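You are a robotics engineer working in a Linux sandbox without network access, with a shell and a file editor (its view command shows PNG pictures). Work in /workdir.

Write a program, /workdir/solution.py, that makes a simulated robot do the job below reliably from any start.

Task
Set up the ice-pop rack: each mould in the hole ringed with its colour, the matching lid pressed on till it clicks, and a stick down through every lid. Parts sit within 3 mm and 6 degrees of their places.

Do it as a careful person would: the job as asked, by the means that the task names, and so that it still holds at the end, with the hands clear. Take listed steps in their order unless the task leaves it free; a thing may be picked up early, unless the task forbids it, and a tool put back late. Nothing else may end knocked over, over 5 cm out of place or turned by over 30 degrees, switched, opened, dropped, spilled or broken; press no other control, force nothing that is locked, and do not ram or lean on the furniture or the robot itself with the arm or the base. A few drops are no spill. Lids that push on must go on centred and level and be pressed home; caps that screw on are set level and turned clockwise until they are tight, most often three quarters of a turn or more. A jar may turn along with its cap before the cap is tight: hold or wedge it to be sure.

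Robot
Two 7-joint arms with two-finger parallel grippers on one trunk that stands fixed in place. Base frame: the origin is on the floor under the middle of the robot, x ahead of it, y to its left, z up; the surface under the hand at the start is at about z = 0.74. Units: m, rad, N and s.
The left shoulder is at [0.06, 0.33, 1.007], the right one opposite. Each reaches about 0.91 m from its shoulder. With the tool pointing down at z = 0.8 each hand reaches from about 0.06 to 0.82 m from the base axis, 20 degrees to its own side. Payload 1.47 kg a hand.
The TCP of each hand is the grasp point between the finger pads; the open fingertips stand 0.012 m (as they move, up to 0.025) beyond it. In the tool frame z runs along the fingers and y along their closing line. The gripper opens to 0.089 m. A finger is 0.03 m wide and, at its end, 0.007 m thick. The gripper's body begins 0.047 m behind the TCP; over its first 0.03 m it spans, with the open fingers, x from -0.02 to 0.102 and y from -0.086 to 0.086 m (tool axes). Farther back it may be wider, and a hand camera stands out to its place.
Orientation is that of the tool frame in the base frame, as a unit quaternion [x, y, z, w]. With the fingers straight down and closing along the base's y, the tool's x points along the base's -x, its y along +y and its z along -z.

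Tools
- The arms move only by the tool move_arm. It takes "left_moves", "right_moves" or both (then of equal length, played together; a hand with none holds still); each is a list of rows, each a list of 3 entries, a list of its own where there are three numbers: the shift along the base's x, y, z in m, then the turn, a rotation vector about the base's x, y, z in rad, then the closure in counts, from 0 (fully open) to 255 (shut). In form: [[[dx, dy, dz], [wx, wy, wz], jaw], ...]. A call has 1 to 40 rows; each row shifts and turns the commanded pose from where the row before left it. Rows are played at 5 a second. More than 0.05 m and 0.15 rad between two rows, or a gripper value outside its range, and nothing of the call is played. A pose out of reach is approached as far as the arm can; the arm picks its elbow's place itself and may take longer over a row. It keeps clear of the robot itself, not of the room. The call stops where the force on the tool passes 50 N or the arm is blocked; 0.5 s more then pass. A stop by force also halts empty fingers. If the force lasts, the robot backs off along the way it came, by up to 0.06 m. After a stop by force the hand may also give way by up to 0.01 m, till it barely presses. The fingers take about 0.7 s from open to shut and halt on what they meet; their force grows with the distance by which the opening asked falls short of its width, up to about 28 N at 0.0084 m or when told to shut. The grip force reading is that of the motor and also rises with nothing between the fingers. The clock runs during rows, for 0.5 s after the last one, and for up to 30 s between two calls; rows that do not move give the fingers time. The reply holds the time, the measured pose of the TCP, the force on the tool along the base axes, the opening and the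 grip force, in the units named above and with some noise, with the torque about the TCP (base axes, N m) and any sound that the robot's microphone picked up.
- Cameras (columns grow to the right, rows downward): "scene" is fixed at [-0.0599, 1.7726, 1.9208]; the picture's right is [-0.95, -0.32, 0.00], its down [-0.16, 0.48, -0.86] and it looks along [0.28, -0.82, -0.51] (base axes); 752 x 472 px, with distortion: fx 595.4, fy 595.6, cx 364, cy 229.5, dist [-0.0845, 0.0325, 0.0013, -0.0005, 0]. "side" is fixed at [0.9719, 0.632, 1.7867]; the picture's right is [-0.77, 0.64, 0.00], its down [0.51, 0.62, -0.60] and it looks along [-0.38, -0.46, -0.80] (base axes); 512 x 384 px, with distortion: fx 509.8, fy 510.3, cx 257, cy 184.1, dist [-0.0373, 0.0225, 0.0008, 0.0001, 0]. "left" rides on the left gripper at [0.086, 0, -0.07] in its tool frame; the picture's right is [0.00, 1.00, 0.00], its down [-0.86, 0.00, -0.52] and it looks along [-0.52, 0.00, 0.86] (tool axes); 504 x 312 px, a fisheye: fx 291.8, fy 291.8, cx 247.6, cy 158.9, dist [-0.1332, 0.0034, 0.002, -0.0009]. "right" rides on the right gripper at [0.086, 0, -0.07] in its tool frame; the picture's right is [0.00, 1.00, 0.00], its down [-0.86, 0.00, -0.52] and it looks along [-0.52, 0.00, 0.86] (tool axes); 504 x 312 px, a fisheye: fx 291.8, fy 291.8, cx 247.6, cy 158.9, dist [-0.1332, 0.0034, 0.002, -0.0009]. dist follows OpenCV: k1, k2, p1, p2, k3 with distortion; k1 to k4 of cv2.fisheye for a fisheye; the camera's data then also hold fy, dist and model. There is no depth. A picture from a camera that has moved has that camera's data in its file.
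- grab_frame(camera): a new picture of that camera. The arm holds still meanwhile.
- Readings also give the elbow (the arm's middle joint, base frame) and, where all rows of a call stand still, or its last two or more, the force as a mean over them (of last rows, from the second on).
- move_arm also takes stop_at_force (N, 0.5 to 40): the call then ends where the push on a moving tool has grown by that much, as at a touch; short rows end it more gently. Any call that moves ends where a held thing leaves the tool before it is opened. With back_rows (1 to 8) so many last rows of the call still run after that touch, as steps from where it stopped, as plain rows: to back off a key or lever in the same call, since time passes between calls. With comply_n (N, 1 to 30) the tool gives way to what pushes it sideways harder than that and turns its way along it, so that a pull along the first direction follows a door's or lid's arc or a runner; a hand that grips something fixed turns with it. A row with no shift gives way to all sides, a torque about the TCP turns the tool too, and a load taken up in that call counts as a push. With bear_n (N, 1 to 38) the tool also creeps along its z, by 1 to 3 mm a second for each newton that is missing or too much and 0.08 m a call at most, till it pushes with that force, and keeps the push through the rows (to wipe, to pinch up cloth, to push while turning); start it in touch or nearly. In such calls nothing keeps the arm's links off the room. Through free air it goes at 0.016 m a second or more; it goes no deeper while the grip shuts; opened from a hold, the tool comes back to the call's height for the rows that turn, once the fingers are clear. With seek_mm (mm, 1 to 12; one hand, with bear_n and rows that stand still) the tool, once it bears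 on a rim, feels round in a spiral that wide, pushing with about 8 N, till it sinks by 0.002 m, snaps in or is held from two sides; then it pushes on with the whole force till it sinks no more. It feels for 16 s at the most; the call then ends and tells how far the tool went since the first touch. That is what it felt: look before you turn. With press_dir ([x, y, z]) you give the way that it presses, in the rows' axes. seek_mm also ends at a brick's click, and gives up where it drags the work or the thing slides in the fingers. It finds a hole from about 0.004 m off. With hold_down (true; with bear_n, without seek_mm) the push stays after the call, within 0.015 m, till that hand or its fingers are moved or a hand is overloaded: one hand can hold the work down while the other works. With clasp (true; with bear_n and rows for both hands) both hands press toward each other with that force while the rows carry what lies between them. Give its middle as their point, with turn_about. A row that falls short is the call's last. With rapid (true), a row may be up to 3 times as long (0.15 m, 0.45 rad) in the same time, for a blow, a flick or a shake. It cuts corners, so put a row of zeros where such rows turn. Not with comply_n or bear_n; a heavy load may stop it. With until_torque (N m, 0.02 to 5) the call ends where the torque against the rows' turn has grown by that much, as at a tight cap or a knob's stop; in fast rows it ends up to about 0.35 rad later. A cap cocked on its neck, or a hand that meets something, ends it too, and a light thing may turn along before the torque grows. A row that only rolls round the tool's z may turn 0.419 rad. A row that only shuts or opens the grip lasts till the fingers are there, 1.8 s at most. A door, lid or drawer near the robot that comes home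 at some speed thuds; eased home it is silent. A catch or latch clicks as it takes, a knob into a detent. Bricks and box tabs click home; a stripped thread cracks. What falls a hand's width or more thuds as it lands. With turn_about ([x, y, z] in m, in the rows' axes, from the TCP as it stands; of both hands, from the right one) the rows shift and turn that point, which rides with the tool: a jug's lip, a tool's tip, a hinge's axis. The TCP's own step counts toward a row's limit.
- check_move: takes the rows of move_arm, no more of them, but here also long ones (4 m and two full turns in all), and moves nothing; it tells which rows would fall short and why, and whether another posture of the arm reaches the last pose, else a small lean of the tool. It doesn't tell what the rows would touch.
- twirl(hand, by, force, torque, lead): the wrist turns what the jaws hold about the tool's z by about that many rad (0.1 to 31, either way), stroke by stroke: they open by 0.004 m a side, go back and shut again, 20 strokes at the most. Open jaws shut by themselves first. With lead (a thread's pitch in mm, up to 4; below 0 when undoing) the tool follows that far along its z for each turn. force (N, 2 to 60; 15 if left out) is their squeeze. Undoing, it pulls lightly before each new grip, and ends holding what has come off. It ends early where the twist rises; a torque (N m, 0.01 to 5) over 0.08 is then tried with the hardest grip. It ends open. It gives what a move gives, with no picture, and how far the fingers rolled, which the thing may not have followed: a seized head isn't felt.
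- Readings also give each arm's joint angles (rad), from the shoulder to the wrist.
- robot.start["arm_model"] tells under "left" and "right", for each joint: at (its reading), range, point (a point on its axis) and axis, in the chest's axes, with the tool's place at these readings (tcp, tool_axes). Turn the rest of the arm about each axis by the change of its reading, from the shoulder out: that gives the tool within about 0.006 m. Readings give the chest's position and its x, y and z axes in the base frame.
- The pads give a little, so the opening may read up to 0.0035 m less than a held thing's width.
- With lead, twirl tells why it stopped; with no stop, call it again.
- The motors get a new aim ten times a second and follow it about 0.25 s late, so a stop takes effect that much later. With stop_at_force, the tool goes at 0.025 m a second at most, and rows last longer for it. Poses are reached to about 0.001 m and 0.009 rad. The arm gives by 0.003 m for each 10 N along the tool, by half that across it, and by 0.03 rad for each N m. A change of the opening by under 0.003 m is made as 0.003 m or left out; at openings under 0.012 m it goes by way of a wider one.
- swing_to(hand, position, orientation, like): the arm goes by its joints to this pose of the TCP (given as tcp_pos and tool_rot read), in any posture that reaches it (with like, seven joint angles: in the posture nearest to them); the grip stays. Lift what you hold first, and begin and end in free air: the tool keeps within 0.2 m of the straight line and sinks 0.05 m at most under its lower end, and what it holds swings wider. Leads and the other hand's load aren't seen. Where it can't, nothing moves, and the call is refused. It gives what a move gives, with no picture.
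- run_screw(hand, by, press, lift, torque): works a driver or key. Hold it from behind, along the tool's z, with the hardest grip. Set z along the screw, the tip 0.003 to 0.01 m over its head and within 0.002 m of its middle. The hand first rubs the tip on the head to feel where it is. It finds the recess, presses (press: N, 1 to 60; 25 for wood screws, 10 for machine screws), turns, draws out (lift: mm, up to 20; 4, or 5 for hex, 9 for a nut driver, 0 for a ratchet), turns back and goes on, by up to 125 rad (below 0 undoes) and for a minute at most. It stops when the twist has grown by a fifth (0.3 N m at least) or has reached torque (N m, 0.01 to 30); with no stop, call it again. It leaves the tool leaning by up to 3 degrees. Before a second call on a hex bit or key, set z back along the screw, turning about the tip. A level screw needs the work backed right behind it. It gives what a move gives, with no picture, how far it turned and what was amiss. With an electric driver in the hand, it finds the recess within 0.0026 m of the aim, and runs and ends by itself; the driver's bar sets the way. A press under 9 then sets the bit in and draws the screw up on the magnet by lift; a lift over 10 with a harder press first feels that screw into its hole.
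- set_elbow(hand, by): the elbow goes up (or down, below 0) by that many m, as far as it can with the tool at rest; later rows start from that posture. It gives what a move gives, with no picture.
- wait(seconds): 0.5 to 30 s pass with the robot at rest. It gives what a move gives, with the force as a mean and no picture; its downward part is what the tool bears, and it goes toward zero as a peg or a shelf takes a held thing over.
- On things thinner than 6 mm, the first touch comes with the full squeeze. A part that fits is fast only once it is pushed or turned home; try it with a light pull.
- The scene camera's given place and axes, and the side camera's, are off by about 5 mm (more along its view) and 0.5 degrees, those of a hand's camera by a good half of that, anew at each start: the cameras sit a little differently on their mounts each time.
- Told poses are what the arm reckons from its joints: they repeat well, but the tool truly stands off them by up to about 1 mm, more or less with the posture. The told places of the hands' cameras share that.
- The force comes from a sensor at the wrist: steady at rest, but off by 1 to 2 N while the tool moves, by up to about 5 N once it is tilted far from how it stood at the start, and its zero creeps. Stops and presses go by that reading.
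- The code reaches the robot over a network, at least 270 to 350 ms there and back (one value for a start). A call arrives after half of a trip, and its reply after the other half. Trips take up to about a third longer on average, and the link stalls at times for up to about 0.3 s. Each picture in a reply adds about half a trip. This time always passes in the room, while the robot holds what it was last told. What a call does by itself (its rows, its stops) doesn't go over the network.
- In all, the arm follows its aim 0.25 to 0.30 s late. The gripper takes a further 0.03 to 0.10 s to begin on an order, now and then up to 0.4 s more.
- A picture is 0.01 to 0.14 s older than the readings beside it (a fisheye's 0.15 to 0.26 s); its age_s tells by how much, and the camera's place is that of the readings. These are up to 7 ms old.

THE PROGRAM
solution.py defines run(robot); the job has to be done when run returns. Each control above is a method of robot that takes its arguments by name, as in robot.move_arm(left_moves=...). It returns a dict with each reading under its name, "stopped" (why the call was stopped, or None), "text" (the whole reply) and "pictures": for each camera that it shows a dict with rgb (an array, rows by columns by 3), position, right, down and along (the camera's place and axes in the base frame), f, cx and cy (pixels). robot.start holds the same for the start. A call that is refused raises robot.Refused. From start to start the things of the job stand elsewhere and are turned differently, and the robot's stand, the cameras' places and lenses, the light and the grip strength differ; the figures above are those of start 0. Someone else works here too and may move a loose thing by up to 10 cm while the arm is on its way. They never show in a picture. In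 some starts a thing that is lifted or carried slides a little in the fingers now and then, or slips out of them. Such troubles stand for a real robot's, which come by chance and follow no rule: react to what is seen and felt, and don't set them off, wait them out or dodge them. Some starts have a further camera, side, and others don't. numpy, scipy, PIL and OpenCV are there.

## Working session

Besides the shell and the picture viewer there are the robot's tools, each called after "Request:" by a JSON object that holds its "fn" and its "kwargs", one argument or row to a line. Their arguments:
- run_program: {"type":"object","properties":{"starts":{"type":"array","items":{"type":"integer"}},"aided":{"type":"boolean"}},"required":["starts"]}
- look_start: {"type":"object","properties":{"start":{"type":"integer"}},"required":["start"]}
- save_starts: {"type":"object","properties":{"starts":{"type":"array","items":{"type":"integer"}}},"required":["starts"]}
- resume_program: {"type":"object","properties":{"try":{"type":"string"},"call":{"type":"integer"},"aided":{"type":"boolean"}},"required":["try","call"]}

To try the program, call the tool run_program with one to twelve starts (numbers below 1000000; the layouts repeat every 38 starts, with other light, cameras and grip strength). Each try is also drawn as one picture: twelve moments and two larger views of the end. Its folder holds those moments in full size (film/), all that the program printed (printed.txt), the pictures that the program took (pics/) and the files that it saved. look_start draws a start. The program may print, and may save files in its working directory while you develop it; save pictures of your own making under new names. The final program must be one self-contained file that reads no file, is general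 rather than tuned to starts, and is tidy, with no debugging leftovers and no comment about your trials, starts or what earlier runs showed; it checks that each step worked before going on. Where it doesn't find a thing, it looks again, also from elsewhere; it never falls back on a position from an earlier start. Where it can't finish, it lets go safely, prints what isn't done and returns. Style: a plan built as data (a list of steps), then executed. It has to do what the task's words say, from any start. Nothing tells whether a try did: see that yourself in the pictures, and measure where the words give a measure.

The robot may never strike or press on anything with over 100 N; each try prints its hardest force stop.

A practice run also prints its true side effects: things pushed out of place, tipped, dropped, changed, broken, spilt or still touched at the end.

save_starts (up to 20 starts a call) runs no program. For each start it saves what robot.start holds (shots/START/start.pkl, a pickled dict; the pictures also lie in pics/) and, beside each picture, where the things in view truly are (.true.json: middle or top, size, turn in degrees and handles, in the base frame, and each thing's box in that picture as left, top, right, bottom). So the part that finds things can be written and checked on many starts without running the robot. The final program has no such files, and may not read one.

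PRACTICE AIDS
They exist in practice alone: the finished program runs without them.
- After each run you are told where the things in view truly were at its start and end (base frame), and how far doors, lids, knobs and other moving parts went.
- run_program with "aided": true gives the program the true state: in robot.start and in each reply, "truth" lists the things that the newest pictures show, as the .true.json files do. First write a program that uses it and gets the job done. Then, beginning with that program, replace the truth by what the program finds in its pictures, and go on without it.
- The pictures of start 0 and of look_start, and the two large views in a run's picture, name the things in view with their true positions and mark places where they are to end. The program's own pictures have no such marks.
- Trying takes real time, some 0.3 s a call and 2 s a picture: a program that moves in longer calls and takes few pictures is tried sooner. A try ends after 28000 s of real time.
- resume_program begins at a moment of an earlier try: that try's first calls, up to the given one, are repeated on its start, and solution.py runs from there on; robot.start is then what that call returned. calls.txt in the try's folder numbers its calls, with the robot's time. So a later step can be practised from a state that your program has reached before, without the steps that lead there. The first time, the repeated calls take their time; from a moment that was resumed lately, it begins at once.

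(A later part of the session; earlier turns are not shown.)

```bash
cd /workdir && cat src/70_job.py; cat devtail.py; cat t9.py
```

```text
# ----------------------------------------------------------------- moving about and looking

# Where the left hand looks from (x, y, yaw in degrees); the right hand mirrors it.
LOOKOUTS = [(0.58, 0.17, 35), (0.56, 0.15, 125), (0.58, 0.15, 215), (0.54, 0.17, 295)]
FURTHER_LOOKOUTS = [(0.5, 0.42, 90), (0.62, 0.45, 190), (0.42, 0.2, 240), (0.68, 0.3, 315)]
LOOKOUT_HEIGHT = 1.05
CLEAR_HEIGHT = TABLE + 0.145


class Crew:
    """The two arms, of which one works over the table while the other waits at its side."""

    def __init__(self, robot):
        self.scene = Scene(robot)
        self.first_views = [View(robot.start["pictures"][arm.side], arm) for arm in self.scene.arms]

    def kept_clear(self, arm, pose):
        """The pose, drawn toward the shoulder till the hand can turn there without touching anything tall."""
        for _ in range(8):
            if pose[0, 3] > 0.6 and self.scene.room_at(pose[:3, 3]) < 0.13:
                pose = shifted(pose, 0.02 * unit((arm.shoulder - pose[:3, 3]) * (1, 1, 0)))
        return pose

    def travel(self, arm, target, jaw=None):
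        """Goes up, across above everything on the table, and down to the target."""
        points = np.vstack([finger_points(SHUT), body_points(OPEN)])
        if arm.load:
            points = np.vstack([points, carry(arm.hold, arm.load.shape.corners)])
        hang = max(-(points @ pose[2, :3]).min() for pose in (arm.pose, target))
        ends = [raised(pose, max(0, CLEAR_HEIGHT + max(hang, 0.04) - pose[2, 3])) for pose in (arm.pose, target)]
        arm.parked = False
        if jaw is not None:
            arm.go(ends[0])
            arm.jaw = jaw
        arm.go(ends[0], self.kept_clear(arm, ends[0]), self.kept_clear(arm, ends[1]), ends[1])
        arm.raise_elbow()
        arm.go(target)

    def park(self, arm):
        if not arm.parked:
            point = np.array([0.38, 0.52 * arm.sign, LOOKOUT_HEIGHT])
            self.travel(arm, tool_pose(point, arm.bearing(point) + np.clip(arm.roll, 1.6, 4.7)))
            arm.parked = True

    def make_way(self, arm):
        for other in self.scene.arms:
            if other is not arm:
                self.park(other)

    def look_from(self, arm, poses):
        """Views from poses that are given in the order of their yaw."""
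        self.make_way(arm)
        views = []
        for pose in sorted(poses, key=lambda pose: arm.posture(pose)[1], reverse=bool(arm.roll > np.pi)):
            self.travel(arm, arm.drawn_in(self.kept_clear(arm, pose)), OPEN)
            views.append(self.scene.look(arm))
        return views

    def look_round(self, lookouts):
        return [view for arm in sorted(self.scene.arms, key=lambda arm: arm.parked) for view in self.look_from(
            arm, [tool_pose((x, y * arm.sign, LOOKOUT_HEIGHT), np.radians(yaw * arm.sign)) for x, y, yaw in lookouts])]

    def look_at(self, point):
        """Close views of the point from two sides."""
        arm = min(self.scene.arms, key=lambda arm: norm(point - arm.shoulder))
        above = np.r_[point[:2], CLEAR_HEIGHT + 0.04]
        return self.look_from(arm, [tool_pose(above, arm.bearing(point) + roll) @ rigid(shift=(0.04, 0, 0))
                                    for roll in np.radians([105, 255])])

    def hunt(self, part, views):
        """Looks for a part however it may lie, and checks what it finds from close by."""
        decoys = []
        for _ in range(3):
            _, part.pose = search(views, part, self.scene.things(part) + decoys, anyhow=True)
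            if part.pose is None:
                return
            spot = part.middle
            close = self.look_at(spot)
            views += close
            _, pose = search(views, part, self.scene.things(part) + decoys, anyhow=True, near=spot)
            part.pose = pose
            if pose is not None and support(close, part, self.scene.things()) > FOUND:
                return
            decoys += [Thing(part.kind, part.colour, pose)] if pose is not None else []
        part.pose = None

    def survey(self):
        """Brings the scene up to date, going to further places while something is missing."""
        scene, views = self.scene, self.first_views
        self.first_views, known = [], scene.rack.pose is not None
        for lookouts in LOOKOUTS, FURTHER_LOOKOUTS:
            views += self.look_round(lookouts)
            if scene.rack.pose is None:
                scene.first_sight(views)
            elif known and lookouts is LOOKOUTS:
                scene.take_stock(views)
            for part in scene.parts:
                if part.pose is None and scene.rack.pose is not None:
                    self.hunt(part, views)
            if all(part.pose is not None for part in scene.parts):
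                break
        if scene.rack.pose is None:
            raise Setback("the rack is nowhere to be seen")
        scene.map_room(views)


# ----------------------------------------------------------------- handling

HOVER, LAST_LOOK = 0.075, 0.03
ENTRY = {"mould": 0.05, "lid": 0.01, "stick": 0.081}
LID_TOP, PRESS_OPENING = 0.012, 0.041
ATTEMPTS = 5


def held_spread(arm, scale):
    """The ways that a part can sit differently between the pads; the scale widens those in which it can slide."""
    part, none = arm.load, np.zeros(3)
    closing, axis = arm.pose[:3, 1], part.pose[:3, 2]
    across = np.cross(closing, axis)
    lever = part.middle - carry(arm.pose, (0, 0, 0.015))
    turns = [0.01 * scale * closing, 0.006 * across, (0.04 if part.kind == "lid" else 0.005) * axis]
    shifts = [0.0003 * scale * axis, (0.0006 + 0.0002 * scale) * across, 0.0005 * closing]
    return np.array([np.r_[turn, np.cross(turn, lever)] for turn in turns] + [np.r_[none, s] for s in shifts]).T


class Job(Crew):
    def __init__(self, robot):
        super().__init__(robot)
        self.route, self.fresh, self.silent_lids = None, False, []

    def locate(self, arm, part):
        """Checks in a new picture that the part and its neighbours are where they were, and fits it anew."""
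        scene, view = self.scene, self.scene.look(arm)
        stand = scene.stand_of(part) if part.kind == "stick" else None
        if not (scene.track(stand, [view]) if stand else refine([view], part, scene.things()) > FOUND / 2):
            raise Setback(f"the {part} is not where it was")
        moved = None if self.fresh else scene.moved_part(view)
        if moved:
            raise Setback(f"the {moved} is not where it was")

    def pick(self, route):
        arm, part, grip = route.arm, route.part, route.grip
        to_tool = inverse(route.hold)
        self.make_way(arm)
        arm.misses.append(part.pose @ to_tool)
        self.travel(arm, raised(part.pose @ to_tool, HOVER), grip.opening)
        self.locate(arm, part)
        arm.go(raised(part.pose @ to_tool, LAST_LOOK), stride=0.025)
        self.locate(arm, part)
        if grip.skims:
            arm.feel(raised(part.pose @ to_tool, 0.005), 3.0)
            left = arm.feel(raised(part.pose @ to_tool, -0.003), 2.0, 0.001) - 0.003
        else:
            left = arm.feel(part.pose @ to_tool, 4.0, 0.006)
        if left > 0.004:
            raise Setback(f"the fingers met something on their way to the {part}")
        arm.set_jaw(SHUT)
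        if abs(arm.opening - grip.width) > 0.0035 or arm.opening < 0.0008:
            raise Setback(f"the fingers did not close on the {part}")
        route.start, arm.load, arm.hold, arm.grasp = part.pose, part, route.hold, arm.opening
        arm.go(raised(arm.pose, lift_height(self.scene, part, part.pose)), stride=0.02)
        arm.misses.pop()

    def check_load(self, arm, view):
        """Finds how the part sits in the fingers now."""
        part, others, expected = arm.load, self.scene.things(), arm.load.pose
        refine([view], part, others, held_spread(arm, 10), reach=24)
        refine([view], part, others, held_spread(arm, 4))
        if norm(carry(part.pose, part.shape.corners) - carry(expected, part.shape.corners)).max() < 0.003:
            part.pose = expected
            adjust([view], {part: held_spread(arm, 1)}, others)
        arm.hold = inverse(arm.pose) @ part.pose

    def aim(self, arm, goal):
        """Brings the held part just above its place, going by pictures of both; gives the tool's pose at that place."""
        scene, part = self.scene, arm.load
        height, in_rack = ENTRY[part.kind] + 0.01, inverse(scene.rack.pose) @ goal
        for _ in range(4):
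            view, before = scene.look(arm), part.pose
            self.check_load(arm, view)
            if not scene.track(scene.rack, [view]):
                raise Setback("the rack is not where it was")
            target = scene.rack.pose @ in_rack @ inverse(arm.hold)
            arm.settle(raised(target, height))
            if norm(carry(part.pose, part.shape.corners) - carry(before, part.shape.corners)).max() < 0.004:
                break
        return target

    def lower_mould(self, arm, target):
        return arm.feel(raised(target, 0.0005), 4.0) < 0.012

    def lower_lid(self, arm, target):
        arm.settle(raised(target, ENTRY["lid"] + 0.002))
        if arm.feel(target, 3.0, 0.002) > 0.0045:
            arm.press(10, seek_mm=4)
        return arm.pose[2, 3] - target[2, 3] < 0.0045 and norm((target - arm.pose)[:2, 3]) < 0.005

    def lower_stick(self, arm, target):
        arm.settle(raised(target, ENTRY["stick"] + 0.004))
        return arm.feel(raised(target, 0.001), 2.5, 0.004) < 0.012

    def press_home(self, arm, lid, tilt):
        """Presses on the lid's ring with both fingertips, harder and harder, till it clicks."""
        seat = self.scene.place_of("lid", lid.colour)[:3, 3]
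        on_top = level(*seat, yaw_of(arm.pose @ rigid((0, tilt - np.pi, 0)))) @ fingers_at((0, LID_TOP), tilt, PRESS_OPENING)
        arm.go(raised(on_top, 0.012), stride=0.025)
        arm.set_jaw(PRESS_OPENING)
        arm.feel(raised(on_top, -0.004), 3.0, 0.003)
        for force in 20, 30, 38:
            if not arm.clicked:
                arm.press(force)

    def let_go(self, arm, opening):
        arm.load = None
        arm.set_jaw(opening)

    def put(self, route):
        """Brings the held part into the rack, lets go of it and checks that it sits."""
        scene, arm, part = self.scene, route.arm, route.part
        lower = {"mould": self.lower_mould, "lid": self.lower_lid, "stick": self.lower_stick}[part.kind]
        in_rack, arm.heard = inverse(scene.rack.pose) @ route.goal, ""
        arm.misses.append(route.goal @ inverse(arm.hold))
        self.travel(arm, raised(route.goal @ inverse(arm.hold), ENTRY[part.kind] + 0.015))
        for _ in range(3):
            target = self.aim(arm, scene.rack.pose @ in_rack)
            if lower(arm, target):
                break
            arm.go(raised(target, ENTRY[part.kind] + 0.012), stride=0.025)
        else:
            raise Setback(f"the {part} does not go into its place")
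        self.let_go(arm, route.grip.opening)
        if part.kind == "lid" and not arm.clicked:
            self.press_home(arm, part, route.grip.tilt)
        arm.go(raised(arm.pose, HOVER), stride=0.025)
        if part.kind == "lid" and not arm.clicked:
            self.silent_lids.append(part)
            if self.silent_lids.count(part) < 3:
                raise Setback(f"the {part} did not click")
        elif part in self.silent_lids:
            self.silent_lids = [lid for lid in self.silent_lids if lid is not part]
        scene.seated[part] = route.colour
        view = scene.look(arm)
        if not (scene.track(scene.rack, [view]) and scene.confirm_seat(part, [view])):
            raise Setback(f"the {part} does not sit at its place")
        arm.misses.pop()

    def set_down(self, route, pose):
        """Lowers the held part onto the table at the pose, and lets go of it."""
        arm, part = route.arm, route.part
        height = lift_height(self.scene, part, pose)
        self.travel(arm, raised(pose @ inverse(arm.hold), height))
        self.check_load(arm, self.scene.look(arm))
        target = pose @ inverse(arm.hold)
        arm.settle(raised(target, height))
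        arm.feel(raised(target, 0.004), 3.0)
        arm.feel(raised(target, -0.003), 2.5, 0.002)
        self.let_go(arm, route.grip.opening)
        part.pose = pose
        arm.go(raised(arm.pose, HOVER), stride=0.025)

    def next_route(self, kind, colour):
        scene = self.scene
        if kind != "stick":
            part = (scene.moulds if kind == "mould" else scene.lids)[colour]
            return plan_carry(scene, part, [colour]) if part.pose is not None else None
        colours = [other for other in HOLES if scene.has("lid", other) and not scene.has("stick", other)]
        sticks = [stick for stick in scene.sticks if stick.pose is not None and stick not in scene.seated]
        strays = [stick for stick in sticks if not scene.stand_of(stick) and stick.tries < ATTEMPTS]
        if strays:
            return plan_carry(scene, strays[0], colours)
        return plan_carry(scene, choose_stick(scene, sticks, colours, colour), [colour]) if sticks else None

    def recover(self):
        """Puts back what is still held, draws the hand up and looks at everything again."""
        route, self.route = self.route, None
        if route:
            arm = route.arm
            with contextlib.suppress(Setback):
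                if arm.load:
                    self.set_down(route, route.start)
            self.let_go(arm, max(route.grip.opening, min(arm.opening + 0.01, OPEN)))
        self.survey()
        self.fresh = True

    def fit(self, kind, colour):
        """Works on one step of the plan till it is done, or has gone wrong too often."""
        scene, setbacks = self.scene, 0
        below = {"lid": "mould", "stick": "lid"}.get(kind)
        for _ in range(3 * ATTEMPTS):
            if scene.has(kind, colour) or below and not scene.has(below, colour) or setbacks == ATTEMPTS:
                return
            try:
                self.route = route = self.next_route(kind, colour)
                if route is None:
                    return
                self.pick(route)
                if route.colour:
                    self.put(route)
                else:
                    self.set_down(route, route.goal)
                self.route, self.fresh = None, False
            except Setback as why:
                print(f"{colour} {kind}: {why}; looking again")
                setbacks += 1
                if self.route:
                    self.route.part.tries += 1
                self.recover()

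    def stand_down(self):
        """Leaves nothing in the hands, and the hands clear of the table."""
        for arm in self.scene.arms:
            with contextlib.suppress(Setback):
                if arm.load:
                    arm.feel(raised(arm.pose, TABLE - arm.load.heights[0]))
            with contextlib.suppress(Setback):
                if arm.load:
                    self.let_go(arm, min(arm.opening + 0.016, OPEN))
                self.park(arm)


# ----------------------------------------------------------------- the plan

ROUNDS = 3
PLACINGS = [(kind, colour) for kind in ("mould", "lid", "stick") for colour in HOLES]
PLAN = [("fit", *placing) for placing in PLACINGS] + [("survey",)]


def run(robot):
    job, steps = Job(robot), [("survey",)] + PLAN
    undone = PLACINGS
    for _ in range(ROUNDS):
        try:
            for name, *arguments in steps:
                getattr(job, name)(*arguments)
        except Setback as why:
            print(f"interrupted: {why}")
            job.stand_down()
            steps = [("survey",)] + PLAN
            continue
        undone, steps = [placing for placing in PLACINGS if not job.scene.has(*placing)], PLAN
        if not undone:
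            break
    job.stand_down()
    for kind, colour in [placing for placing in PLACINGS if not job.scene.has(*placing)]:
        print(f"not done: the {kind} for the {colour} hole is not in place")
    for lid in set(job.silent_lids):
        print(f"not sure: no click was heard from the {lid}")


# ================================================================= development only
import pickle, time, traceback, sys
np.set_printoptions(suppress=True, linewidth=200, precision=1)
LOG = []
def log(*a): LOG.append(' '.join(str(x) for x in a))
class Proxy:
    def __init__(s, robot):
        s.r, s.start, s.Refused, s.rec, s.n, s.truth, s.t = robot, robot.start, robot.Refused, [], 0, robot.start.get('truth'), 0
    def __getattr__(s, name):
        def call(**kw):
            s.n += 1
            try: r = getattr(s.r, name)(**kw)
            except s.Refused as e:
                log(f'  #{s.n} {name} REFUSED {e}'); s.rec.append((name, kw, str(e))); raise
            c = dict(r)
            if c.get('pictures'): c['pictures'] = {k: {a: b for a, b in v.items() if a != 'rgb'} for k, v in c['pictures'].items()}
            s.rec.append((name, kw, c))
            if name == 'grab_frame': s.truth = r.get('truth') or s.truth; log(f'  #{s.n} look {kw["camera"]} pic{sum(x[0]=="grab_frame" for x in s.rec)}')
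            elif name != 'check_move':
                h = kw.get('hand') or ('left' if 'left_moves' in kw else 'right'); s.t = r['t']
                o = {k: v for k, v in kw.items() if not k.endswith('moves') and k not in ('hand', 'press_dir')}
                log(f"  #{s.n} t{r['t']} {name[:4]} {h[0]} n{len(kw.get(h+'_moves', []))} {o or ''} p{np.array(r[h+'_tcp_pos'])*1000} F{r[h+'_force']} w{r[h+'_gripper_width']*1000:.1f} q7 {np.degrees(r[h+'_joint angles'][6]):.0f} el{r[h+'_elbow'][2]:.2f}",
                    'STOP ' + r['stopped'] if r['stopped'] else '', 'HEARD ' + str(r['heard']) if 'heard' in r else '',
                    [l[:160] for l in r['text'].split('\n') if not l.startswith(('left', 'right', 'chest', 't:', 'truth', 'stopped', 'heard'))] or '')
            return r
        return call
def versus(thing):
    T = [t for t in (PROXY.truth or []) if t['name'].endswith(thing.kind) and (thing.kind in ('stick', 'rack') or t['name'].startswith(thing.colour))]
    if not T or thing.pose is None: return ''
    t = min(T, key=lambda t: norm(thing.middle - t['centre']))
    return f"| err {(thing.middle - t['centre'])*1000} yaw {np.degrees(wrap(yaw_of(thing.pose) - np.radians(t['yaw']), np.pi)):.1f} truetilt {t['tilt']}"
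def where(thing):
    return 'nowhere' if thing.pose is None else f"{thing.middle*1000} yaw {np.degrees(yaw_of(thing.pose)):.1f} lean {np.degrees(lean_of(thing.pose)):.1f}"
DEPTH = [0]
def hook(owner, name, before=None, after=None, quiet=False):
    inner = owner[name] if isinstance(owner, dict) else getattr(owner, name, None)
    if inner is None: return
    def outer(*a, **k):
        memo = before(*a, **k) if before and not DEPTH[0] else None
        DEPTH[0] += quiet
        try: r = inner(*a, **k)
        finally: DEPTH[0] -= quiet
        if after and not DEPTH[0]: after(r, memo, *a, **k)
        return r
    owner.__setitem__(name, outer) if isinstance(owner, dict) else setattr(owner, name, outer)
def _refined(r, memo, views, thing, others, *a, **k):
    log(f'    refine {thing} {r:.2f} (e {edge_support(views, thing, others):.2f}) {where(thing)} moved {(thing.middle-memo)*1000}', versus(thing))
    if 'SHOW' in globals(): SHOW(views, thing, others)
hook(globals(), 'refine', lambda views, thing, *a, **k: thing.middle, _refined)
def _searched(r, memo, views, thing, *a, **k):
    keep, thing.pose = thing.pose, r[1]; log(f'    search {thing} {r[0]:.2f} {where(thing)}', versus(thing)); thing.pose = keep
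hook(globals(), 'search', None, _searched, True)
hook(Scene, 'track_rack', lambda s, *a: s.rack.middle, lambda r, m, s, views: log(f'    rack e {edge_support(views, s.rack, s.things()):.2f} moved {(s.rack.middle-m)*1000}', versus(s.rack)))
hook(Job, 'pick', lambda s, part, route: log(f'PICK {part} {where(part)} by {route.arm.side} tilt {np.degrees(route.grip.tilt):.0f} w {route.grip.width} cost {route.cost:.1f}'))
hook(Job, 'put', lambda s, part, *a: log(f'PUT {part}'))
Setback.__init__ = lambda s, *a: log('!! SETBACK', *a)
_run, _print = run, print
def print(*a): log('PRINT', *a); _print(*a)
def run(robot):
    global PROXY
    PROXY = Proxy(robot); t0 = time.process_time()
    try: _run(PROXY)
    except Exception: log(traceback.format_exc()); _print(traceback.format_exc()[-400:])
    finally:
        log('cpu', time.process_time() - t0)
        if 'REPLAY' not in globals():
            open('log.txt', 'w').write('\n'.join(LOG) + '\n')
            pickle.dump((robot.start, PROXY.rec), open('rec.pkl', 'wb'))
from lib import *
rng=np.random.default_rng(1)
def do(sc,part,colours):
    out=[]
    for leg in range(5):
        try: r=plan_carry(sc,part,colours)
        except Setback as e: return ','.join(out)+'FAIL'
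        out.append(tell(r)); part.pose=r.goal
        if r.colour:
            sc.seated[part]=r.colour
            if part.kind=='stick': part.pose=sc.place_of('stick',r.colour)
            break
    return ','.join(out)
def drop(sc,part,lean):
    while True:
        p=np.r_[rng.uniform(.33,.75),rng.uniform(-.4,.4),TABLE]
        part.pose=level(*p[:2],0,rng.uniform(0,6.3))@rest_pose(part.kind,np.radians(lean))
        c=carry(part.pose,np.vstack([part.shape.corners,part.shape.points]))
        if min(o.distance(c).min() for o in sc.things(part))>0.002 and sc.room_at(c).min()>0: return
for s in map(int,sys.argv[2:]):
    sc=saved_scene(s); t0=time.time(); out=[]
    for kind in 'mould','lid','stick':
        for i,c in enumerate(HOLES):
            if sc.has(kind,c): continue
            cols=[c]
            if kind=='stick':
                open_=[o for o in HOLES if not sc.has('stick',o)]
                part=choose_stick(sc,[k for k in sc.sticks if k not in sc.seated],open_,c)
            else: part=(sc.moulds if kind=='mould' else sc.lids)[c]
            if sys.argv[1]=='drop' and i%2:
                drop(sc,part,dict(mould=[79.6,79.6,180][i//2],lid=180,stick=90)[kind])
                out.append(kind[0].upper()+' '+do(sc,part,cols))
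            else:
                x=do(sc,part,cols)
                if sys.argv[1]!='drop': out.append(x)
    print(s,round(time.time()-t0),' | '.join(out),flush=True)
```

```bash
cd /workdir && cat src/30_view.py src/35_fit.py
```

```text
# ----------------------------------------------------------------- pictures

# Hue from and to (degrees), least and greatest saturation, least brightness.
COLOURS = {"red": (-25, 8, 0.22, 1, 0.04), "orange": (8, 27, 0.35, 1, 0.06), "yellow": (37, 66, 0.42, 1, 0.06),
           "green": (90, 165, 0.22, 1, 0.03), "purple": (258, 325, 0.2, 1, 0.03), "white": (0, 360, 0, 0.17, 0.18),
           "wood": (27, 46, 0.17, 0.66, 0.15), "table": (200, 230, 0.2, 1, 0.08)}
TABLE_TINT = np.array([0.76, 1.0, 1.33])
FIELD_OF_VIEW = 1.03


def camera_pose(picture):
    axes = np.array([picture["right"], picture["down"], picture["along"]]).T
    return rigid(Rotation.from_matrix(axes).as_rotvec(), picture["position"])


def colour_gains(picture):
    """The gains that take a camera's colour cast out, judged by the blue of the table."""
    rgb = cv2.GaussianBlur(picture["rgb"].astype(np.float32), (0, 0), 1.0)
    hue, saturation, value = cv2.cvtColor(rgb / 255, cv2.COLOR_RGB2HSV).transpose(2, 0, 1)
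    blue = rgb[(hue > 190) & (hue < 240) & (saturation > 0.12) & (value > 0.2)]
    if len(blue) < 3000:
        return np.ones(3, np.float32)
    return np.clip(TABLE_TINT / np.median(blue / blue[:, 1:2], axis=0), 0.8, 1.25).astype(np.float32)


class View:
    """One picture of a hand's fisheye camera, with the pose of that hand."""

    def __init__(self, picture, arm):
        self.arm, self.tool = arm, arm.pose
        self.fingers = finger_shape(round(arm.opening * 1000))
        self.focal = np.array([picture["f"], picture["fy"]])
        self.centre = np.array([picture["cx"], picture["cy"]])
        self.angles = np.linspace(0, np.pi / 2, 600)
        self.radii = self.angles * np.polyval(np.r_[picture["dist"][::-1], 1], self.angles ** 2)
        self.radii = np.maximum.accumulate(self.radii)
        self.image = cv2.GaussianBlur(picture["rgb"].astype(np.float32), (0, 0), 0.6)
        self.size = np.array(self.image.shape[1::-1])
        self.hsv = cv2.cvtColor(cv2.GaussianBlur(self.image, (0, 0), 0.7) * arm.gains / 255, cv2.COLOR_RGB2HSV)
        self.masks = {}

    @property
    def camera(self):
        return self.tool @ self.arm.mount

    @property
    def eye(self):
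        return self.camera[:3, 3]

    def project(self, points):
        local = carry(inverse(self.camera), points)
        radius = np.interp(np.arctan2(norm(local[..., :2]), local[..., 2]), self.angles, self.radii)
        return self.centre + self.focal * unit(local[..., :2]) * radius[..., None]

    def rays(self, pixels):
        flat = (pixels - self.centre) / self.focal
        angle = np.interp(norm(flat), self.radii, self.angles)[..., None]
        return np.concatenate([unit(flat) * np.sin(angle), np.cos(angle)], -1) @ self.camera[:3, :3].T

    def on_plane(self, pixels, height):
        rays = self.rays(pixels)
        return self.eye + rays * (height - self.eye[2]) / np.minimum(rays[..., 2:], -1e-3)

    def inside(self, pixels, border=0):
        rim = np.interp(FIELD_OF_VIEW, self.angles, self.radii) - border / self.focal[0]
        return (((pixels >= border) & (pixels <= self.size - 1 - border)).all(-1)
                & (norm((pixels - self.centre) / self.focal) < rim))

    def depth(self, things, rays):
        """How far along each ray the first of the things, or a finger, is met."""
        solids = [(thing.shape, thing.pose) for thing in things] + [(self.fingers, self.tool)]
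        return first_hit(solids, self.eye, rays)

    def sees(self, points, things):
        """Which of the points lie in the picture with nothing in front of them."""
        rays = points - self.eye
        return self.inside(self.project(points), 3) & (self.depth(things, rays) > 1 - 0.0015 / norm(rays))

    def silhouette(self, shape, pose):
        return cv2.convexHull(self.project(carry(pose, shape.corners)).astype(np.float32))[:, 0]

    def depth_map(self, things):
        """For each pixel, how far away the things or the fingers are; zero beyond the lens's rim."""
        pixels = np.dstack(np.meshgrid(np.arange(1, self.size[0], 3), np.arange(1, self.size[1], 3))).astype(float)
        depth = self.depth(things, self.rays(pixels.reshape(-1, 2))).reshape(pixels.shape[:2])
        return cv2.resize(np.where(self.inside(pixels), depth, 0), tuple(self.size), interpolation=cv2.INTER_NEAREST)

    def usable(self):
        """The pixels that show the room."""
        return np.isinf(self.depth_map([]))

    def mask(self, colour):
        if colour not in self.masks:
            low, high, pale, deep, dark = COLOURS[colour]
            hue, saturation, value = self.hsv.transpose(2, 0, 1)
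            self.masks[colour] = (((hue - low) % 360 <= high - low) & (saturation >= pale) & (saturation <= deep)
                                  & (value > dark) & self.usable)
        return self.masks[colour]

    def lookup(self, picture, pixels):
        """The picture's values at the pixels, and zero outside it."""
        column, row = np.moveaxis(np.clip(np.round(pixels), 0, self.size - 1).astype(int), -1, 0)
        return picture[row, column] * self.inside(pixels)


# ----------------------------------------------------------------- fitting models to edges

# How far a pose may be off: a column for each way that it can turn (rows 0 to 2) or shift (rows 3 to 5).
RESTING = np.diag([0.001, 0.001, 0.1, 0.003, 0.003, 0.0003])
LOOSE = np.diag([0.1, 0.1, 0.1, 0.003, 0.003, 0.003])
SLIGHT = np.diag([0.002, 0.002, 0.008, 0.0015, 0.0015, 0.0007])
MOUNT_SPREAD = np.diag([0.006, 0.006, 0.006, 0.003, 0.003, 0.005])
POSTURE_SPREAD = 0.0005
FAINT_EDGE = 3.5


class Edges:
    """A thing's visible edge points in one view, with the picture's contrast along a short line across each."""

    STEP = 0.25

    def __init__(self, view, thing, others, reach):
        pose, shape = thing.pose, thing.shape
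        points, tangents = shape.outline(carry(inverse(pose), view.eye))
        points, tangents = carry(pose, points), tangents @ pose[:3, :3].T
        pixels = view.project(points)
        normals = unit(view.project(points + 1e-4 * tangents) - pixels)[:, ::-1] * (-1, 1)
        seen = view.sees(points, [thing] + [other for other in others if other is not thing])
        if shape.contour_only:
            sides = [first_hit([(shape, pose)], view.eye, view.rays(pixels + side * normals)) for side in (-0.1, 0.1)]
            seen &= np.isinf(sides[0] + sides[1])
        self.view, self.thing, self.reach, self.count = view, thing, reach, int(seen.sum())
        self.points, self.pixels, self.normals = points[seen], pixels[seen], normals[seen]
        moved = view.project(self.points[:, None] + 1e-4 * np.eye(3)) - self.pixels[:, None]
        self.slopes = dot(moved, self.normals[:, None]) / 1e-4
        steps = np.arange(-reach - 1, reach + 1.01, self.STEP)
        self.offsets, self.contrast = steps[2:-2], np.zeros((self.count, len(steps) - 4))
        if self.count:
            line = (self.pixels[:, None] + steps[:, None] * self.normals[:, None]).astype(np.float32)
            colours = cv2.remap(view.image, line[..., 0], line[..., 1], cv2.INTER_CUBIC,
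                                borderMode=cv2.BORDER_REPLICATE)
            self.contrast = norm(colours[:, 4:] - colours[:, :-4])

    def motion(self, centre):
        """How many pixels each point moves across its edge for a twist about the centre."""
        return np.hstack([np.cross(self.points - centre, self.slopes), self.slopes])

    def matches(self):
        """For each point, the offset of the likeliest edge in the picture, and whether there is one."""
        before, here, after = self.contrast[:, :-2], self.contrast[:, 1:-1], self.contrast[:, 2:]
        peak = (here >= before) & (here > after) & (here > FAINT_EDGE)
        merit = peak * np.sqrt(here) / (1 + (self.offsets[1:-1] / self.reach) ** 2)
        best = np.arange(self.count), merit.argmax(1)
        between = (before - after)[best] / np.minimum((before - 2 * here + after)[best], -1e-6) / 2
        return self.offsets[1:-1][best[1]] + self.STEP * between, peak[best]

    def merit(self, twists):
        """How much contrast the points would lie on after each of the twists."""
        moved = self.motion(self.thing.middle) @ twists.T
        index = np.clip(np.round((moved - self.offsets[0]) / self.STEP).astype(int), 0, len(self.offsets) - 1)
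        contrast = np.take_along_axis(self.contrast, index, axis=1)
        return np.sum(contrast / (contrast + 15), axis=0)


def facing(views, thing):
    """The views whose field takes in some of the thing."""
    return [view for view in views if view.inside(view.project(carry(thing.pose, thing.shape.corners))).any()]


def snap(views, thing, others, spread, reach=10):
    """Jumps to the best of many poses drawn from the spread; gives the mean contrast that its edges lie on."""
    sets = [Edges(view, thing, others, reach) for view in facing(views, thing)]
    draws = np.random.default_rng(0).standard_normal((3, 500, 6)) @ spread.T
    best, merit = np.zeros(6), 0.0
    for draw, scale in zip(draws, (1.0, 0.5, 0.2)):
        twists = np.vstack([best, best + scale * draw])
        merits = sum((edges.merit(twists) for edges in sets), np.zeros(len(twists)))
        best, merit = twists[merits.argmax()], merits.max()
    thing.pose = twisted(thing.pose, best, thing.middle)
    return merit / (sum(edges.count for edges in sets) + 10)


def adjust(views, spreads, others, reaches=(3, 2, 1.5, 1.5), arms=()):
    """Moves things (the keys of spreads) till their edges lie on those in the views; likewise the arms' cameras."""
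    columns = {key: slice(6 * i, 6 * i + 6) for i, key in enumerate([*spreads, *arms, *(views if arms else [])])}
    total = np.zeros(6 * len(columns))
    for reach in reaches:
        rows, offsets = [np.zeros((0, len(total)))], [np.zeros(0)]
        for thing, spread in spreads.items():
            for view in facing(views, thing):
                edges = Edges(view, thing, others, reach)
                offset, found = edges.matches()
                row = np.zeros((edges.count, len(total)))
                row[:, columns[thing]] = edges.motion(thing.middle) @ spread
                if arms:
                    axes = np.kron(np.eye(2), view.camera[:3, :3])
                    row[:, columns[view.arm]] = -edges.motion(view.eye) @ axes @ MOUNT_SPREAD
                    row[:, columns[view]][:, 3:] = -edges.slopes * POSTURE_SPREAD
                rows.append(row[found])
                offsets.append(offset[found])
        rows, offsets, step = np.vstack(rows), np.concatenate(offsets), np.zeros(len(total))
        for softness in reach, reach / 2, reach / 4, reach / 4:
            weighted = rows.T / (1 + ((offsets - rows @ step) / softness) ** 2)
            step = np.linalg.solve(weighted @ rows + np.eye(len(total)), weighted @ offsets - total)
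        total += step
        for thing, spread in spreads.items():
            thing.pose = twisted(thing.pose, spread @ step[columns[thing]], thing.middle)
        for arm in arms:
            arm.mount = arm.mount @ rigid(*np.split(MOUNT_SPREAD @ step[columns[arm]], 2))
        for view in views if arms else []:
            view.tool = shifted(view.tool, POSTURE_SPREAD * step[columns[view]][3:])


def edge_support(views, thing, others, slack=1.0):
    """The share of the thing's visible edge points that the pictures bear out."""
    hits = count = 0
    for view in facing(views, thing):
        edges = Edges(view, thing, others, 2 * slack)
        offset, found = edges.matches()
        hits += np.sum(found & (abs(offset) < slack))
        count += edges.count
    return hits / (count + 10)


def colour_support(views, thing, others):
    """The share of the thing's visible surface that has its colour, less the share of its surroundings that has."""
    tally = np.zeros((2, 2))
    others = [other for other in others if other is not thing]
    for view in facing(views, thing):
        outline = view.silhouette(thing.shape, thing.pose)
        low, high = np.maximum(outline.min(0) - 6, 0), np.minimum(outline.max(0) + 6, view.size - 1)
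        step = max(1.0, np.sqrt(cv2.contourArea(outline) / 300))
        pixels = np.dstack(np.meshgrid(*map(np.arange, low, high, (step, step)))).reshape(-1, 2)
        pixels = pixels[view.lookup(view.usable, pixels)]
        rays = view.rays(pixels)
        own, cover = first_hit([(thing.shape, thing.pose)], view.eye, rays), view.depth(others, rays)
        gap = -np.array([cv2.pointPolygonTest(outline, tuple(pixel), True) for pixel in pixels])
        coloured = view.lookup(view.mask(thing.colour), pixels)
        for row, chosen in zip(tally, (own < cover, (gap > 2) & (gap < 6) & np.isinf(cover))):
            row += coloured[chosen].sum(), chosen.sum()
    shares = tally[:, 0] / (tally[:, 1] + 15)
    return shares[0] - 0.7 * shares[1]


def support(views, thing, others):
    """How well the views bear out the thing at its pose (0 to 1)."""
    return edge_support(views, thing, others) * max(colour_support(views, thing, others), 0)
```

```bash
cd /workdir && cat src/38_search.py src/50_scene.py; cat lib.py; cat build.sh; ls; ls runs
```

```text
# ----------------------------------------------------------------- searching pictures

WORK_AREA = np.array([[0.18, -0.85], [1.02, 0.75]])
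PATCH = 0.005
LEVELS = TABLE + np.arange(0.001, 0.1, 0.012)
# The radius of a patch that a thing fills, and of a ring round it that it mostly leaves free.
PATCH_RADII = {"mould": (0.018, 0.04), "lid": (0.024, 0.036), "stick": (0.004, 0.014), "stand": (0.012, 0.032)}


def table_grid(cell, height=TABLE):
    axes = np.meshgrid(*map(np.arange, *WORK_AREA, (cell, cell)), indexing="ij")
    return np.dstack([*axes, np.full(axes[0].shape, height)])


def within_reach(points):
    return np.hypot(points[..., 0] - 0.06, abs(points[..., 1]) - 0.33) < 0.93


def ring_filter(inner, outer):
    radius = norm(np.mgrid[-10:11, -10:11].T) * PATCH
    ring = (radius >= inner) & (radius <= outer)
    return (ring / ring.sum()).astype(np.float32)


class Clues:
    """Where the views show a colour that none of the known things accounts for."""

    def __init__(self, views, colour, known):
        self.layers = []
        for view in views:
            explained = np.isfinite(view.depth_map([thing for thing in known if thing.colour == colour]))
            explained = ndimage.binary_dilation(explained, iterations=2) & view.mask(colour)
            limit = np.where(explained | ~view.usable, 0, np.minimum(view.depth_map(known) + 0.004, 0.75))
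            self.layers.append((view, limit, cv2.GaussianBlur(view.mask(colour).astype(np.float32), (0, 0), 1.0)))

    def share(self, points):
        """For each set of points (the last axis but one), how often the views that see them show the colour."""
        coloured = seen = 0.0
        for view, limit, shade in self.layers:
            pixels = view.project(points)
            visible = norm(points - view.eye) < view.lookup(limit, pixels)
            coloured = coloured + np.mean(visible * view.lookup(shade, pixels), axis=-1)
            seen = seen + np.mean(visible, axis=-1)
        return coloured / (seen + 0.3)

    def top_view(self, height):
        return self.share(table_grid(PATCH, height)[:, :, None]).astype(np.float32)

    def patches(self, kind, heights, count):
        """The points at these heights round which the colour stands out most."""
        inner, outer = PATCH_RADII[kind]
        kernel = ring_filter(0, inner) - ring_filter(outer - 0.005, outer + 0.005)
        points = np.array([table_grid(PATCH, height) for height in heights])
        merit = np.array([cv2.filter2D(self.top_view(height), -1, kernel) for height in heights]) * within_reach(points)
        while count and merit.max() > 0.1:
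            point = points[np.unravel_index(merit.argmax(), merit.shape)]
            merit[norm(points - point) < 0.03] = 0
            count -= 1
            yield point

    def climb(self, shape, poses, spread, random):
        """Breeds the poses toward one whose body lies in the colour in all views; gives its share and that pose."""
        body = shape.middle + 0.92 * (shape.points[::len(shape.points) // 40] - shape.middle)
        for scale in 3.0, 2.0, 1.2, 0.7, 0.0:
            points = np.einsum("nij,pj->npi", poses[:, :3, :3], body) + poses[:, None, :3, 3]
            shares = self.share(points) - 50 * np.maximum(TABLE - 0.001 - points[..., 2].min(1), 0)
            best, parents = shares.max(), poses[np.argsort(-shares)[:8]]
            twists = scale * random.standard_normal((200, 6)) @ spread.T
            poses = np.vstack([parents, jittered(np.repeat(parents, 25, axis=0), twists, shape.middle)])
        return best, poses[0]


def jittered(poses, twists, middle):
    """The poses, each turned about the point of its own frame and shifted."""
    moved = poses.copy()
    moved[:, :3, :3] = Rotation.from_rotvec(twists[:, :3]).as_matrix() @ poses[:, :3, :3]
    moved[:, :3, 3] += twists[:, 3:] + (poses - moved)[:, :3, :3] @ middle
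    return moved


def scattered(shape, rest, point, random):
    """Many poses near the point, at any yaw in the given way of resting, or turned any way if none is given."""
    count = 1200 if rest is None else 300
    twists = np.zeros((count, 6))
    if rest is None:
        twists[:, :3] = Rotation.from_quat(random.standard_normal((count, 4))).as_rotvec()
    else:
        twists[:, 2] = random.uniform(-np.pi, np.pi, count)
    poses = jittered(np.tile(np.eye(4) if rest is None else rest, (count, 1, 1)), twists, shape.middle)
    anchors = shape.middle + 0.25 * random.standard_normal((count, 3)) * np.ptp(shape.corners, axis=0)
    shifts = point - poses[:, :3, 3] - np.einsum("nij,nj->ni", poses[:, :3, :3], anchors)
    poses[:, :3, 3] += shifts * (1, 1, rest is None)
    return poses


def rack_guess(views):
    """The pose at which the coloured rings best agree with the views."""
    kernel = ring_filter(0.022, 0.031) - ring_filter(0.034, 0.044)
    votes = {colour: cv2.filter2D(Clues(views, colour, []).top_view(TABLE + RACK_HEIGHT), -1, kernel)
             for colour in HOLES if colour != "white"}
    guesses = []
    for yaw in np.radians(np.arange(0, 360, 2)):
        total = sum(np.roll(np.sqrt(np.maximum(vote, 0)),
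                            -np.round(carry(level(0, 0, 0, yaw), (*HOLES[colour], 0))[:2] / PATCH).astype(int), (0, 1))
                    for colour, vote in votes.items())
        place = WORK_AREA[0] + PATCH * np.array(np.unravel_index(total.argmax(), total.shape))
        guesses.append((total.max(), level(*place, TABLE, yaw)))
    return max(guesses, key=lambda guess: guess[0])[1]


def spun(pose, count):
    """The pose at evenly spaced turns about its own z."""
    return [pose @ level(0, 0, 0, spin) for spin in np.arange(count) * 2 * np.pi / count]


def refine(views, thing, others, spread=RESTING, any_spin=False, reach=10):
    """Fits the thing from its present pose; gives how well the views then bear it out (0 to 1)."""
    if thing.kind == "mould":
        axis = np.r_[thing.pose[:3, 2], 0, 0, 0]
        spread = spread - np.outer(axis, axis @ spread)
    tries = []
    for thing.pose in spun(thing.pose, 16)[:8] if any_spin and thing.kind == "lid" else [thing.pose]:
        tries.append((snap(views, thing, others, spread, reach), thing.pose))
    thing.pose = max(tries, key=lambda entry: entry[0])[1]
    adjust(views, {thing: spread}, others)
    return support(views, thing, others)


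def search(views, thing, others, anyhow=False, near=None):
    """The likeliest pose of the thing, upright on the table or lying anyhow, with its score."""
    clues, shape, random = Clues(views, thing.colour, others), thing.shape, np.random.default_rng(0)
    rests = [rest_pose(thing.kind, lean) for lean in RESTS[thing.kind]] + [None] if anyhow else [level(0, 0, TABLE)]
    guesses = []
    heights = LEVELS if anyhow else [TABLE + shape.middle[2]]
    for point in clues.patches(thing.kind, heights, 8) if near is None else [near] * 4:
        for rest in rests:
            if rest is None or point[2] < carry(rest, shape.corners)[:, 2].max() + 0.02:
                spread = LOOSE if rest is None else RESTING
                share, pose = clues.climb(shape, scattered(shape, rest, point, random), spread, random)
                poses = [pose, upended(shape, pose)] if rest is None and thing.kind != "stick" else [pose]
                guesses += [(share, pose, spread) for pose in poses]
    best, tried = (0.0, None), 0
    for _, thing.pose, spread in sorted(guesses, key=lambda guess: -guess[0]):
        inside = min((other.distance(thing.middle) for other in others if other.kind in ("rack", "stand")), default=1)
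        if tried < 16 and (anyhow or inside > 0) and colour_support(views, thing, others) > 0.3:
            tried += 1
            score = refine(views, thing, others, spread, any_spin=True) * (0.85 if spread is LOOSE else 1)
            best = max(best, (score, thing.pose), key=lambda entry: entry[0])
    return best
# ----------------------------------------------------------------- the scene

CELL = 0.01
FAINT, FOUND, SURE = 0.23, 0.33, 0.5
SEATS = {"mould": 0.01, "lid": 0.075, "stick": 0.013}
SEATED = np.diag([0.02, 0.02, 0.04, 0.001, 0.001, 0.001])


class Scene:
    """What is known of the things on the table, and the two arms that look at them."""

    def __init__(self, robot):
        self.robot = robot
        self.arms = [Arm(robot, "left"), Arm(robot, "right")]
        self.rack = Thing("rack", "grey")
        self.stands = [Thing("stand", "wood") for _ in range(2)]
        self.moulds = {colour: Thing("mould", colour) for colour in HOLES}
        self.lids = {colour: Thing("lid", colour) for colour in HOLES}
        self.sticks = [Thing("stick", "wood") for _ in HOLES]
        self.parts = [*self.lids.values(), *self.moulds.values(), *self.sticks]
        self.seated = {}
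        self.room = np.ones(table_grid(CELL).shape[:2])

    def things(self, but=None):
        return [t for t in (self.rack, *self.stands, *self.parts) if t.pose is not None and t is not but]

    def look(self, arm):
        return View(self.robot.grab_frame(camera=arm.side)["pictures"][arm.side], arm)

    def has(self, kind, colour):
        return any(part.kind == kind and hole == colour for part, hole in self.seated.items())

    def place_of(self, kind, colour):
        """Where a part belongs: a stick in line with its lid's slot, the others in line with the rack."""
        yaw = yaw_of(self.lids[colour].pose) - yaw_of(self.rack.pose) if kind == "stick" else 0.0
        return self.rack.pose @ level(*HOLES[colour], SEATS[kind], yaw)

    def stand_of(self, stick):
        """The stand that the stick is upright in, if any."""
        for stand in self.stands:
            if stand.pose is not None and abs(stick.pose[2, 2]) > 0.98 and stand.distance(stick.middle - 0.04 * UP) < 0:
                return stand
        return None

    def move(self, holder, pose):
        """Gives the rack or a stand a new pose, and moves along what sits in it."""
        inside = self.seated if holder is self.rack else [
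            stick for stick in self.things() if stick.kind == "stick" and self.stand_of(stick) is holder]
        for part in inside:
            part.pose = pose @ inverse(holder.pose) @ part.pose
        holder.pose = pose

    def track(self, holder, views):
        """Fits the rack or a stand anew; tells whether it is still about where it was."""
        ghost = Thing(holder.kind, holder.colour, level(*holder.pose[:2, 3], TABLE, yaw_of(holder.pose)))
        others = self.things(holder)
        snap(views, ghost, others, SLIGHT)
        adjust(views, {ghost: SLIGHT}, others)
        there = edge_support(views, ghost, others) > 0.55
        if there:
            self.move(holder, ghost.pose)
        return there

    def confirm_seat(self, part, views):
        """Checks that a part sits at its place; if not, it counts as loose, or as lost."""
        colour, others = self.seated[part], self.things()
        place = self.place_of(part.kind, colour)
        up = part.pose if part.pose[2, 2] > 0 else upended(part.shape, part.pose)
        part.pose = seat = level(*place[:3, 3], yaw_of(up))
        score = refine(views, part, others, SEATED)
        top = part.shape.middle * 2 * UP
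        if score < FOUND / 2 or norm(carry(part.pose, top) - carry(seat, top)) > 0.006 or lean_of(part.pose) > 0.1:
            del self.seated[part]
            part.pose = None
        else:
            part.pose = level(*place[:3, 3], yaw_of(part.pose))
        return part in self.seated

    def moved_part(self, view):
        """A loose part that the view should show plainly and does not, if there is one."""
        others = self.things()
        for part in others:
            if part.kind in ("mould", "lid") and part not in self.seated and norm(part.middle - view.eye) < 0.35:
                if Edges(view, part, others, 1).count > 50 and colour_support([view], part, others) < 0.1:
                    return part
        return None

    def map_room(self, views):
        """Notes how far each cell of the table is from anything that is neither table nor a thing of the job."""
        points = table_grid(CELL).reshape(-1, 3)
        table, visible = np.zeros((2, len(points)), bool)
        for view in views:
            table |= view.lookup(ndimage.binary_erosion(view.mask("table")), view.project(points))
            visible |= view.sees(points, self.things())
        near_things = np.min([thing.distance(points) for thing in self.things()], axis=0) < 0.012
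        foreign = (visible & ~table & ~near_things & (points[:, 0] > 0.28)).reshape(self.room.shape)
        foreign = ndimage.binary_opening(foreign, np.ones((4, 4)))
        self.room = CELL * (ndimage.distance_transform_edt(~foreign) - ndimage.distance_transform_edt(foreign) - 0.5)

    def room_at(self, points):
        """The distance to foreign things, which lean away from the robot as the instruction card does."""
        feet = points[..., :2] - (points[..., 2:] - TABLE) * (0.3, 0)
        index = ((feet - WORK_AREA[0]) / CELL).reshape(-1, 2).T
        return ndimage.map_coordinates(self.room, index, order=1, mode="nearest").reshape(feet.shape[:-1])

    def find_rack(self, views, arms=()):
        """Looks for the rack all over the table; with arms, also sets right how their cameras sit."""
        ghost, mounts = Thing("rack", "grey", rack_guess(views)), [arm.mount for arm in self.arms]
        inside = [Thing(part.kind, part.colour, ghost.pose @ inverse(self.rack.pose) @ part.pose) for part in self.seated]
        adjust(views, {ghost: RESTING}, inside, (7, 5, 4, 3, 2, 1.5), arms)
        if edge_support(views, ghost, inside) < 0.45:
            for arm, mount in zip(self.arms, mounts):
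                arm.mount = mount
            return False
        self.move(self.rack, ghost.pose)
        return True

    def find_upright(self, things, views):
        for thing in things:
            score, pose = search(views, thing, self.things(thing))
            thing.pose = pose if score > FOUND else None

    def fill_stands(self, views):
        """Takes the sticks that are seen in the stands for those that are missing."""
        for stand, offset in itertools.product(self.stands, SLOTS):
            stick = next((stick for stick in self.sticks if stick.pose is None), None)
            if stick and stand.pose is not None:
                others = self.things()
                stick.pose = stand.pose @ level(offset, 0, 0.01)
                taken = any(other.kind == "stick" and norm(other.middle - stick.middle) < 0.015 for other in others)
                if taken or support(views, stick, others) < FAINT:
                    stick.pose = None

    def first_sight(self, views):
        """Finds the things that stand on the table, and with them how the cameras sit on the hands."""
        if self.find_rack(views, self.arms):
            self.find_upright([*self.stands, *self.lids.values(), *self.moulds.values()], views)
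            adjust(views, dict.fromkeys(self.things(), RESTING), self.things(), (6, 5, 4, 3, 2, 2, 1.5, 1.5), self.arms)
            self.map_room(views)
            self.take_stock(views)

    def take_stock(self, views):
        """Checks all that was known against new views, and forgets what is not there any more."""
        if not self.track(self.rack, views) and not self.find_rack(views):
            raise Setback("the rack is nowhere to be seen")
        for stick in self.sticks:
            if stick.pose is not None and self.stand_of(stick):
                stick.pose = None
        self.find_upright([stand for stand in self.stands if stand.pose is None or not self.track(stand, views)], views)
        for part in self.parts:
            if part in self.seated:
                if not (part.kind == "mould" and self.has("lid", part.colour)):
                    self.confirm_seat(part, views)
            elif part.pose is not None and refine(views, part, self.things()) < SURE:
                part.pose = None
        self.fill_stands(views)


import os; os.environ['OMP_NUM_THREADS']='1'; os.environ['OPENBLAS_NUM_THREADS']='1'
import glob,pickle,time,sys
for _f in sorted(glob.glob('/workdir/src/[0-8]*.py')): exec(compile(open(_f).read(),_f,'exec'))
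np.set_printoptions(suppress=True,linewidth=200,precision=2)
from truth import things as true_things
class FakeRobot: pass
def load_survey(s,run='007'):
    d=pickle.load(open(f'/workdir/runs/{run}_start{s}/survey.pkl','rb'))
    r=FakeRobot(); r.start=dict(d['start']); r.start['pictures']={v['side']:v['pic'] for v in d['views'][:2]}
    arms={h:Arm(r,h) for h in('left','right')}; views=[]; T={}
    for v in d['views']:
        a=arms[v['side']]; a.pose=v['pose']; a.opening=v['opening']; views.append(View(v['pic'],a)); views[-1].rgb=v['pic']['rgb']
        for t in v['truth'] or []: T[(t['name'],tuple(t['centre']))]=t
    return r,arms,views,list(T.values())
def mont(ims,cols,out):
    H=max(i.shape[0] for i in ims); W=max(i.shape[1] for i in ims); rows=(len(ims)+cols-1)//cols
    M=np.zeros((rows*H,cols*W,3),np.uint8)
    for k,i in enumerate(ims): M[k//cols*H:k//cols*H+i.shape[0],k%cols*W:k%cols*W+i.shape[1]]=i
    cv2.imwrite(out,M[:,:,::-1])
def overlay(v,things,s=1,box=None):
    im=cv2.resize(v.rgb,None,fx=s,fy=s,interpolation=cv2.INTER_CUBIC)
    for t in things:
        e=Edges(v,t,things,2)
        for u in (e.pixels+0.5)*s-0.5: cv2.circle(im,tuple(np.round(u*16).astype(int)),8+4*s,(0,255,255),-1,cv2.LINE_AA,4)
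    return im if box is None else im[box[1]*s:box[3]*s,box[0]*s:box[2]*s]
def load_scene(s):
    r,arms,views,T=load_survey(s); sc=Scene(r)
    for v in views: v.arm=sc.arms[v.arm.side=='right']
    return sc,views,T

from PIL import Image
def load_run(run):
    """start, list of calls with pictures put back."""
    st,rec=pickle.load(open(f'/workdir/runs/{run}/rec.pkl','rb'))
    files=[f for f in sorted(glob.glob(f'/workdir/runs/{run}/pics/*.png')) if not os.path.basename(f).startswith('000')]
    byn={}
    for f in files: byn.setdefault(int(os.path.basename(f).split('_')[0]),[]).append(f)
    grabs=[(kw,r) for n,kw,r in rec if n=='grab_frame']
    assert len(grabs)==len(files),(len(grabs),len(files))
    for (kw,r),f in zip(grabs,files): r['pictures'][kw['camera']]['rgb']=np.array(Image.open(f).convert('RGB')); r['file']=f
    return st,rec
def run_views(run):
    """A scene at the start, and every picture of the run as a view (numbered from 1, as in the log)."""
    st,rec=load_run(run); r=FakeRobot(); r.start=st; sc=Scene(r); arms={a.side:a for a in sc.arms}
    first=[View(st['pictures'][a.side],a) for a in sc.arms]; views=[None]
    for v,a in zip(first,sc.arms): v.rgb=st['pictures'][a.side]['rgb']
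    for n,kw,rep in rec:
        if isinstance(rep,str) or n=='check_move': continue
        if n=='grab_frame':
            p=rep['pictures'][kw['camera']]; v=View(p,arms[kw['camera']]); v.rgb=p['rgb']; v.truth=rep.get('truth'); views.append(v)
        else:
            for a in sc.arms: a.read(rep)
    return sc,first,views
def show(t): return f"{t} {(t.middle*1000).round(1)} lean {np.degrees(lean_of(t.pose)):.1f} axis {t.pose[:3,2]}"
def saved_scene(s):
    r,arms,views,T=load_survey(s); sc=Scene(r)
    poses,sc.room,mounts=pickle.load(open(f'/workdir/v/scene{s}.pkl','rb'))
    for t,p in zip([sc.rack,*sc.stands,*sc.parts],poses): t.pose=p
    return sc
def tell(r):
    a,b=r.start@inverse(r.hold),r.goal@inverse(r.hold)
    L=lambda t:'%+.0f'%(np.degrees(np.arccos(-t[2,2].clip(-1,1)))*(1 if t[2,0]<0 else -1))
    return f"{r.arm.side[0]}{L(a)}>{L(b)}{'s' if r.grip.skims else ''}{'' if r.colour else '@%.0f'%np.degrees(lean_of(r.goal))}:{r.cost:.0f}"
#!/bin/bash
cd /workdir; cat src/[0-8]*.py > final.py
if [ "$1" = final ]; then cp final.py solution.py; else cat final.py devtail.py $1 > solution.py; fi
python -m pyflakes final.py 2>/dev/null; python -m py_compile solution.py; wc -l final.py
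__pycache__
build.sh
cam.py
dev.py
devtail.py
final.py
lib.py
o1.txt
o2.txt
old
pics
runs
shots
solution.py
src
start0
surv.py
t1.py
t2.py
t3.py
t4.py
t5.py
t6.py
t7.py
t8.py
t9.py
truth.py
up.py
v
xlib.py
003_start0
004_start0
005_start0
006_start0
006_start3
006_start7
007_start12
007_start15
007_start17
007_start25
007_start28
007_start30
007_start31
007_start33
007_start36
007_start5
007_start7
007_start9
008_start3
009_start1
009_start2
009_start3
009_start4
010_start3
```

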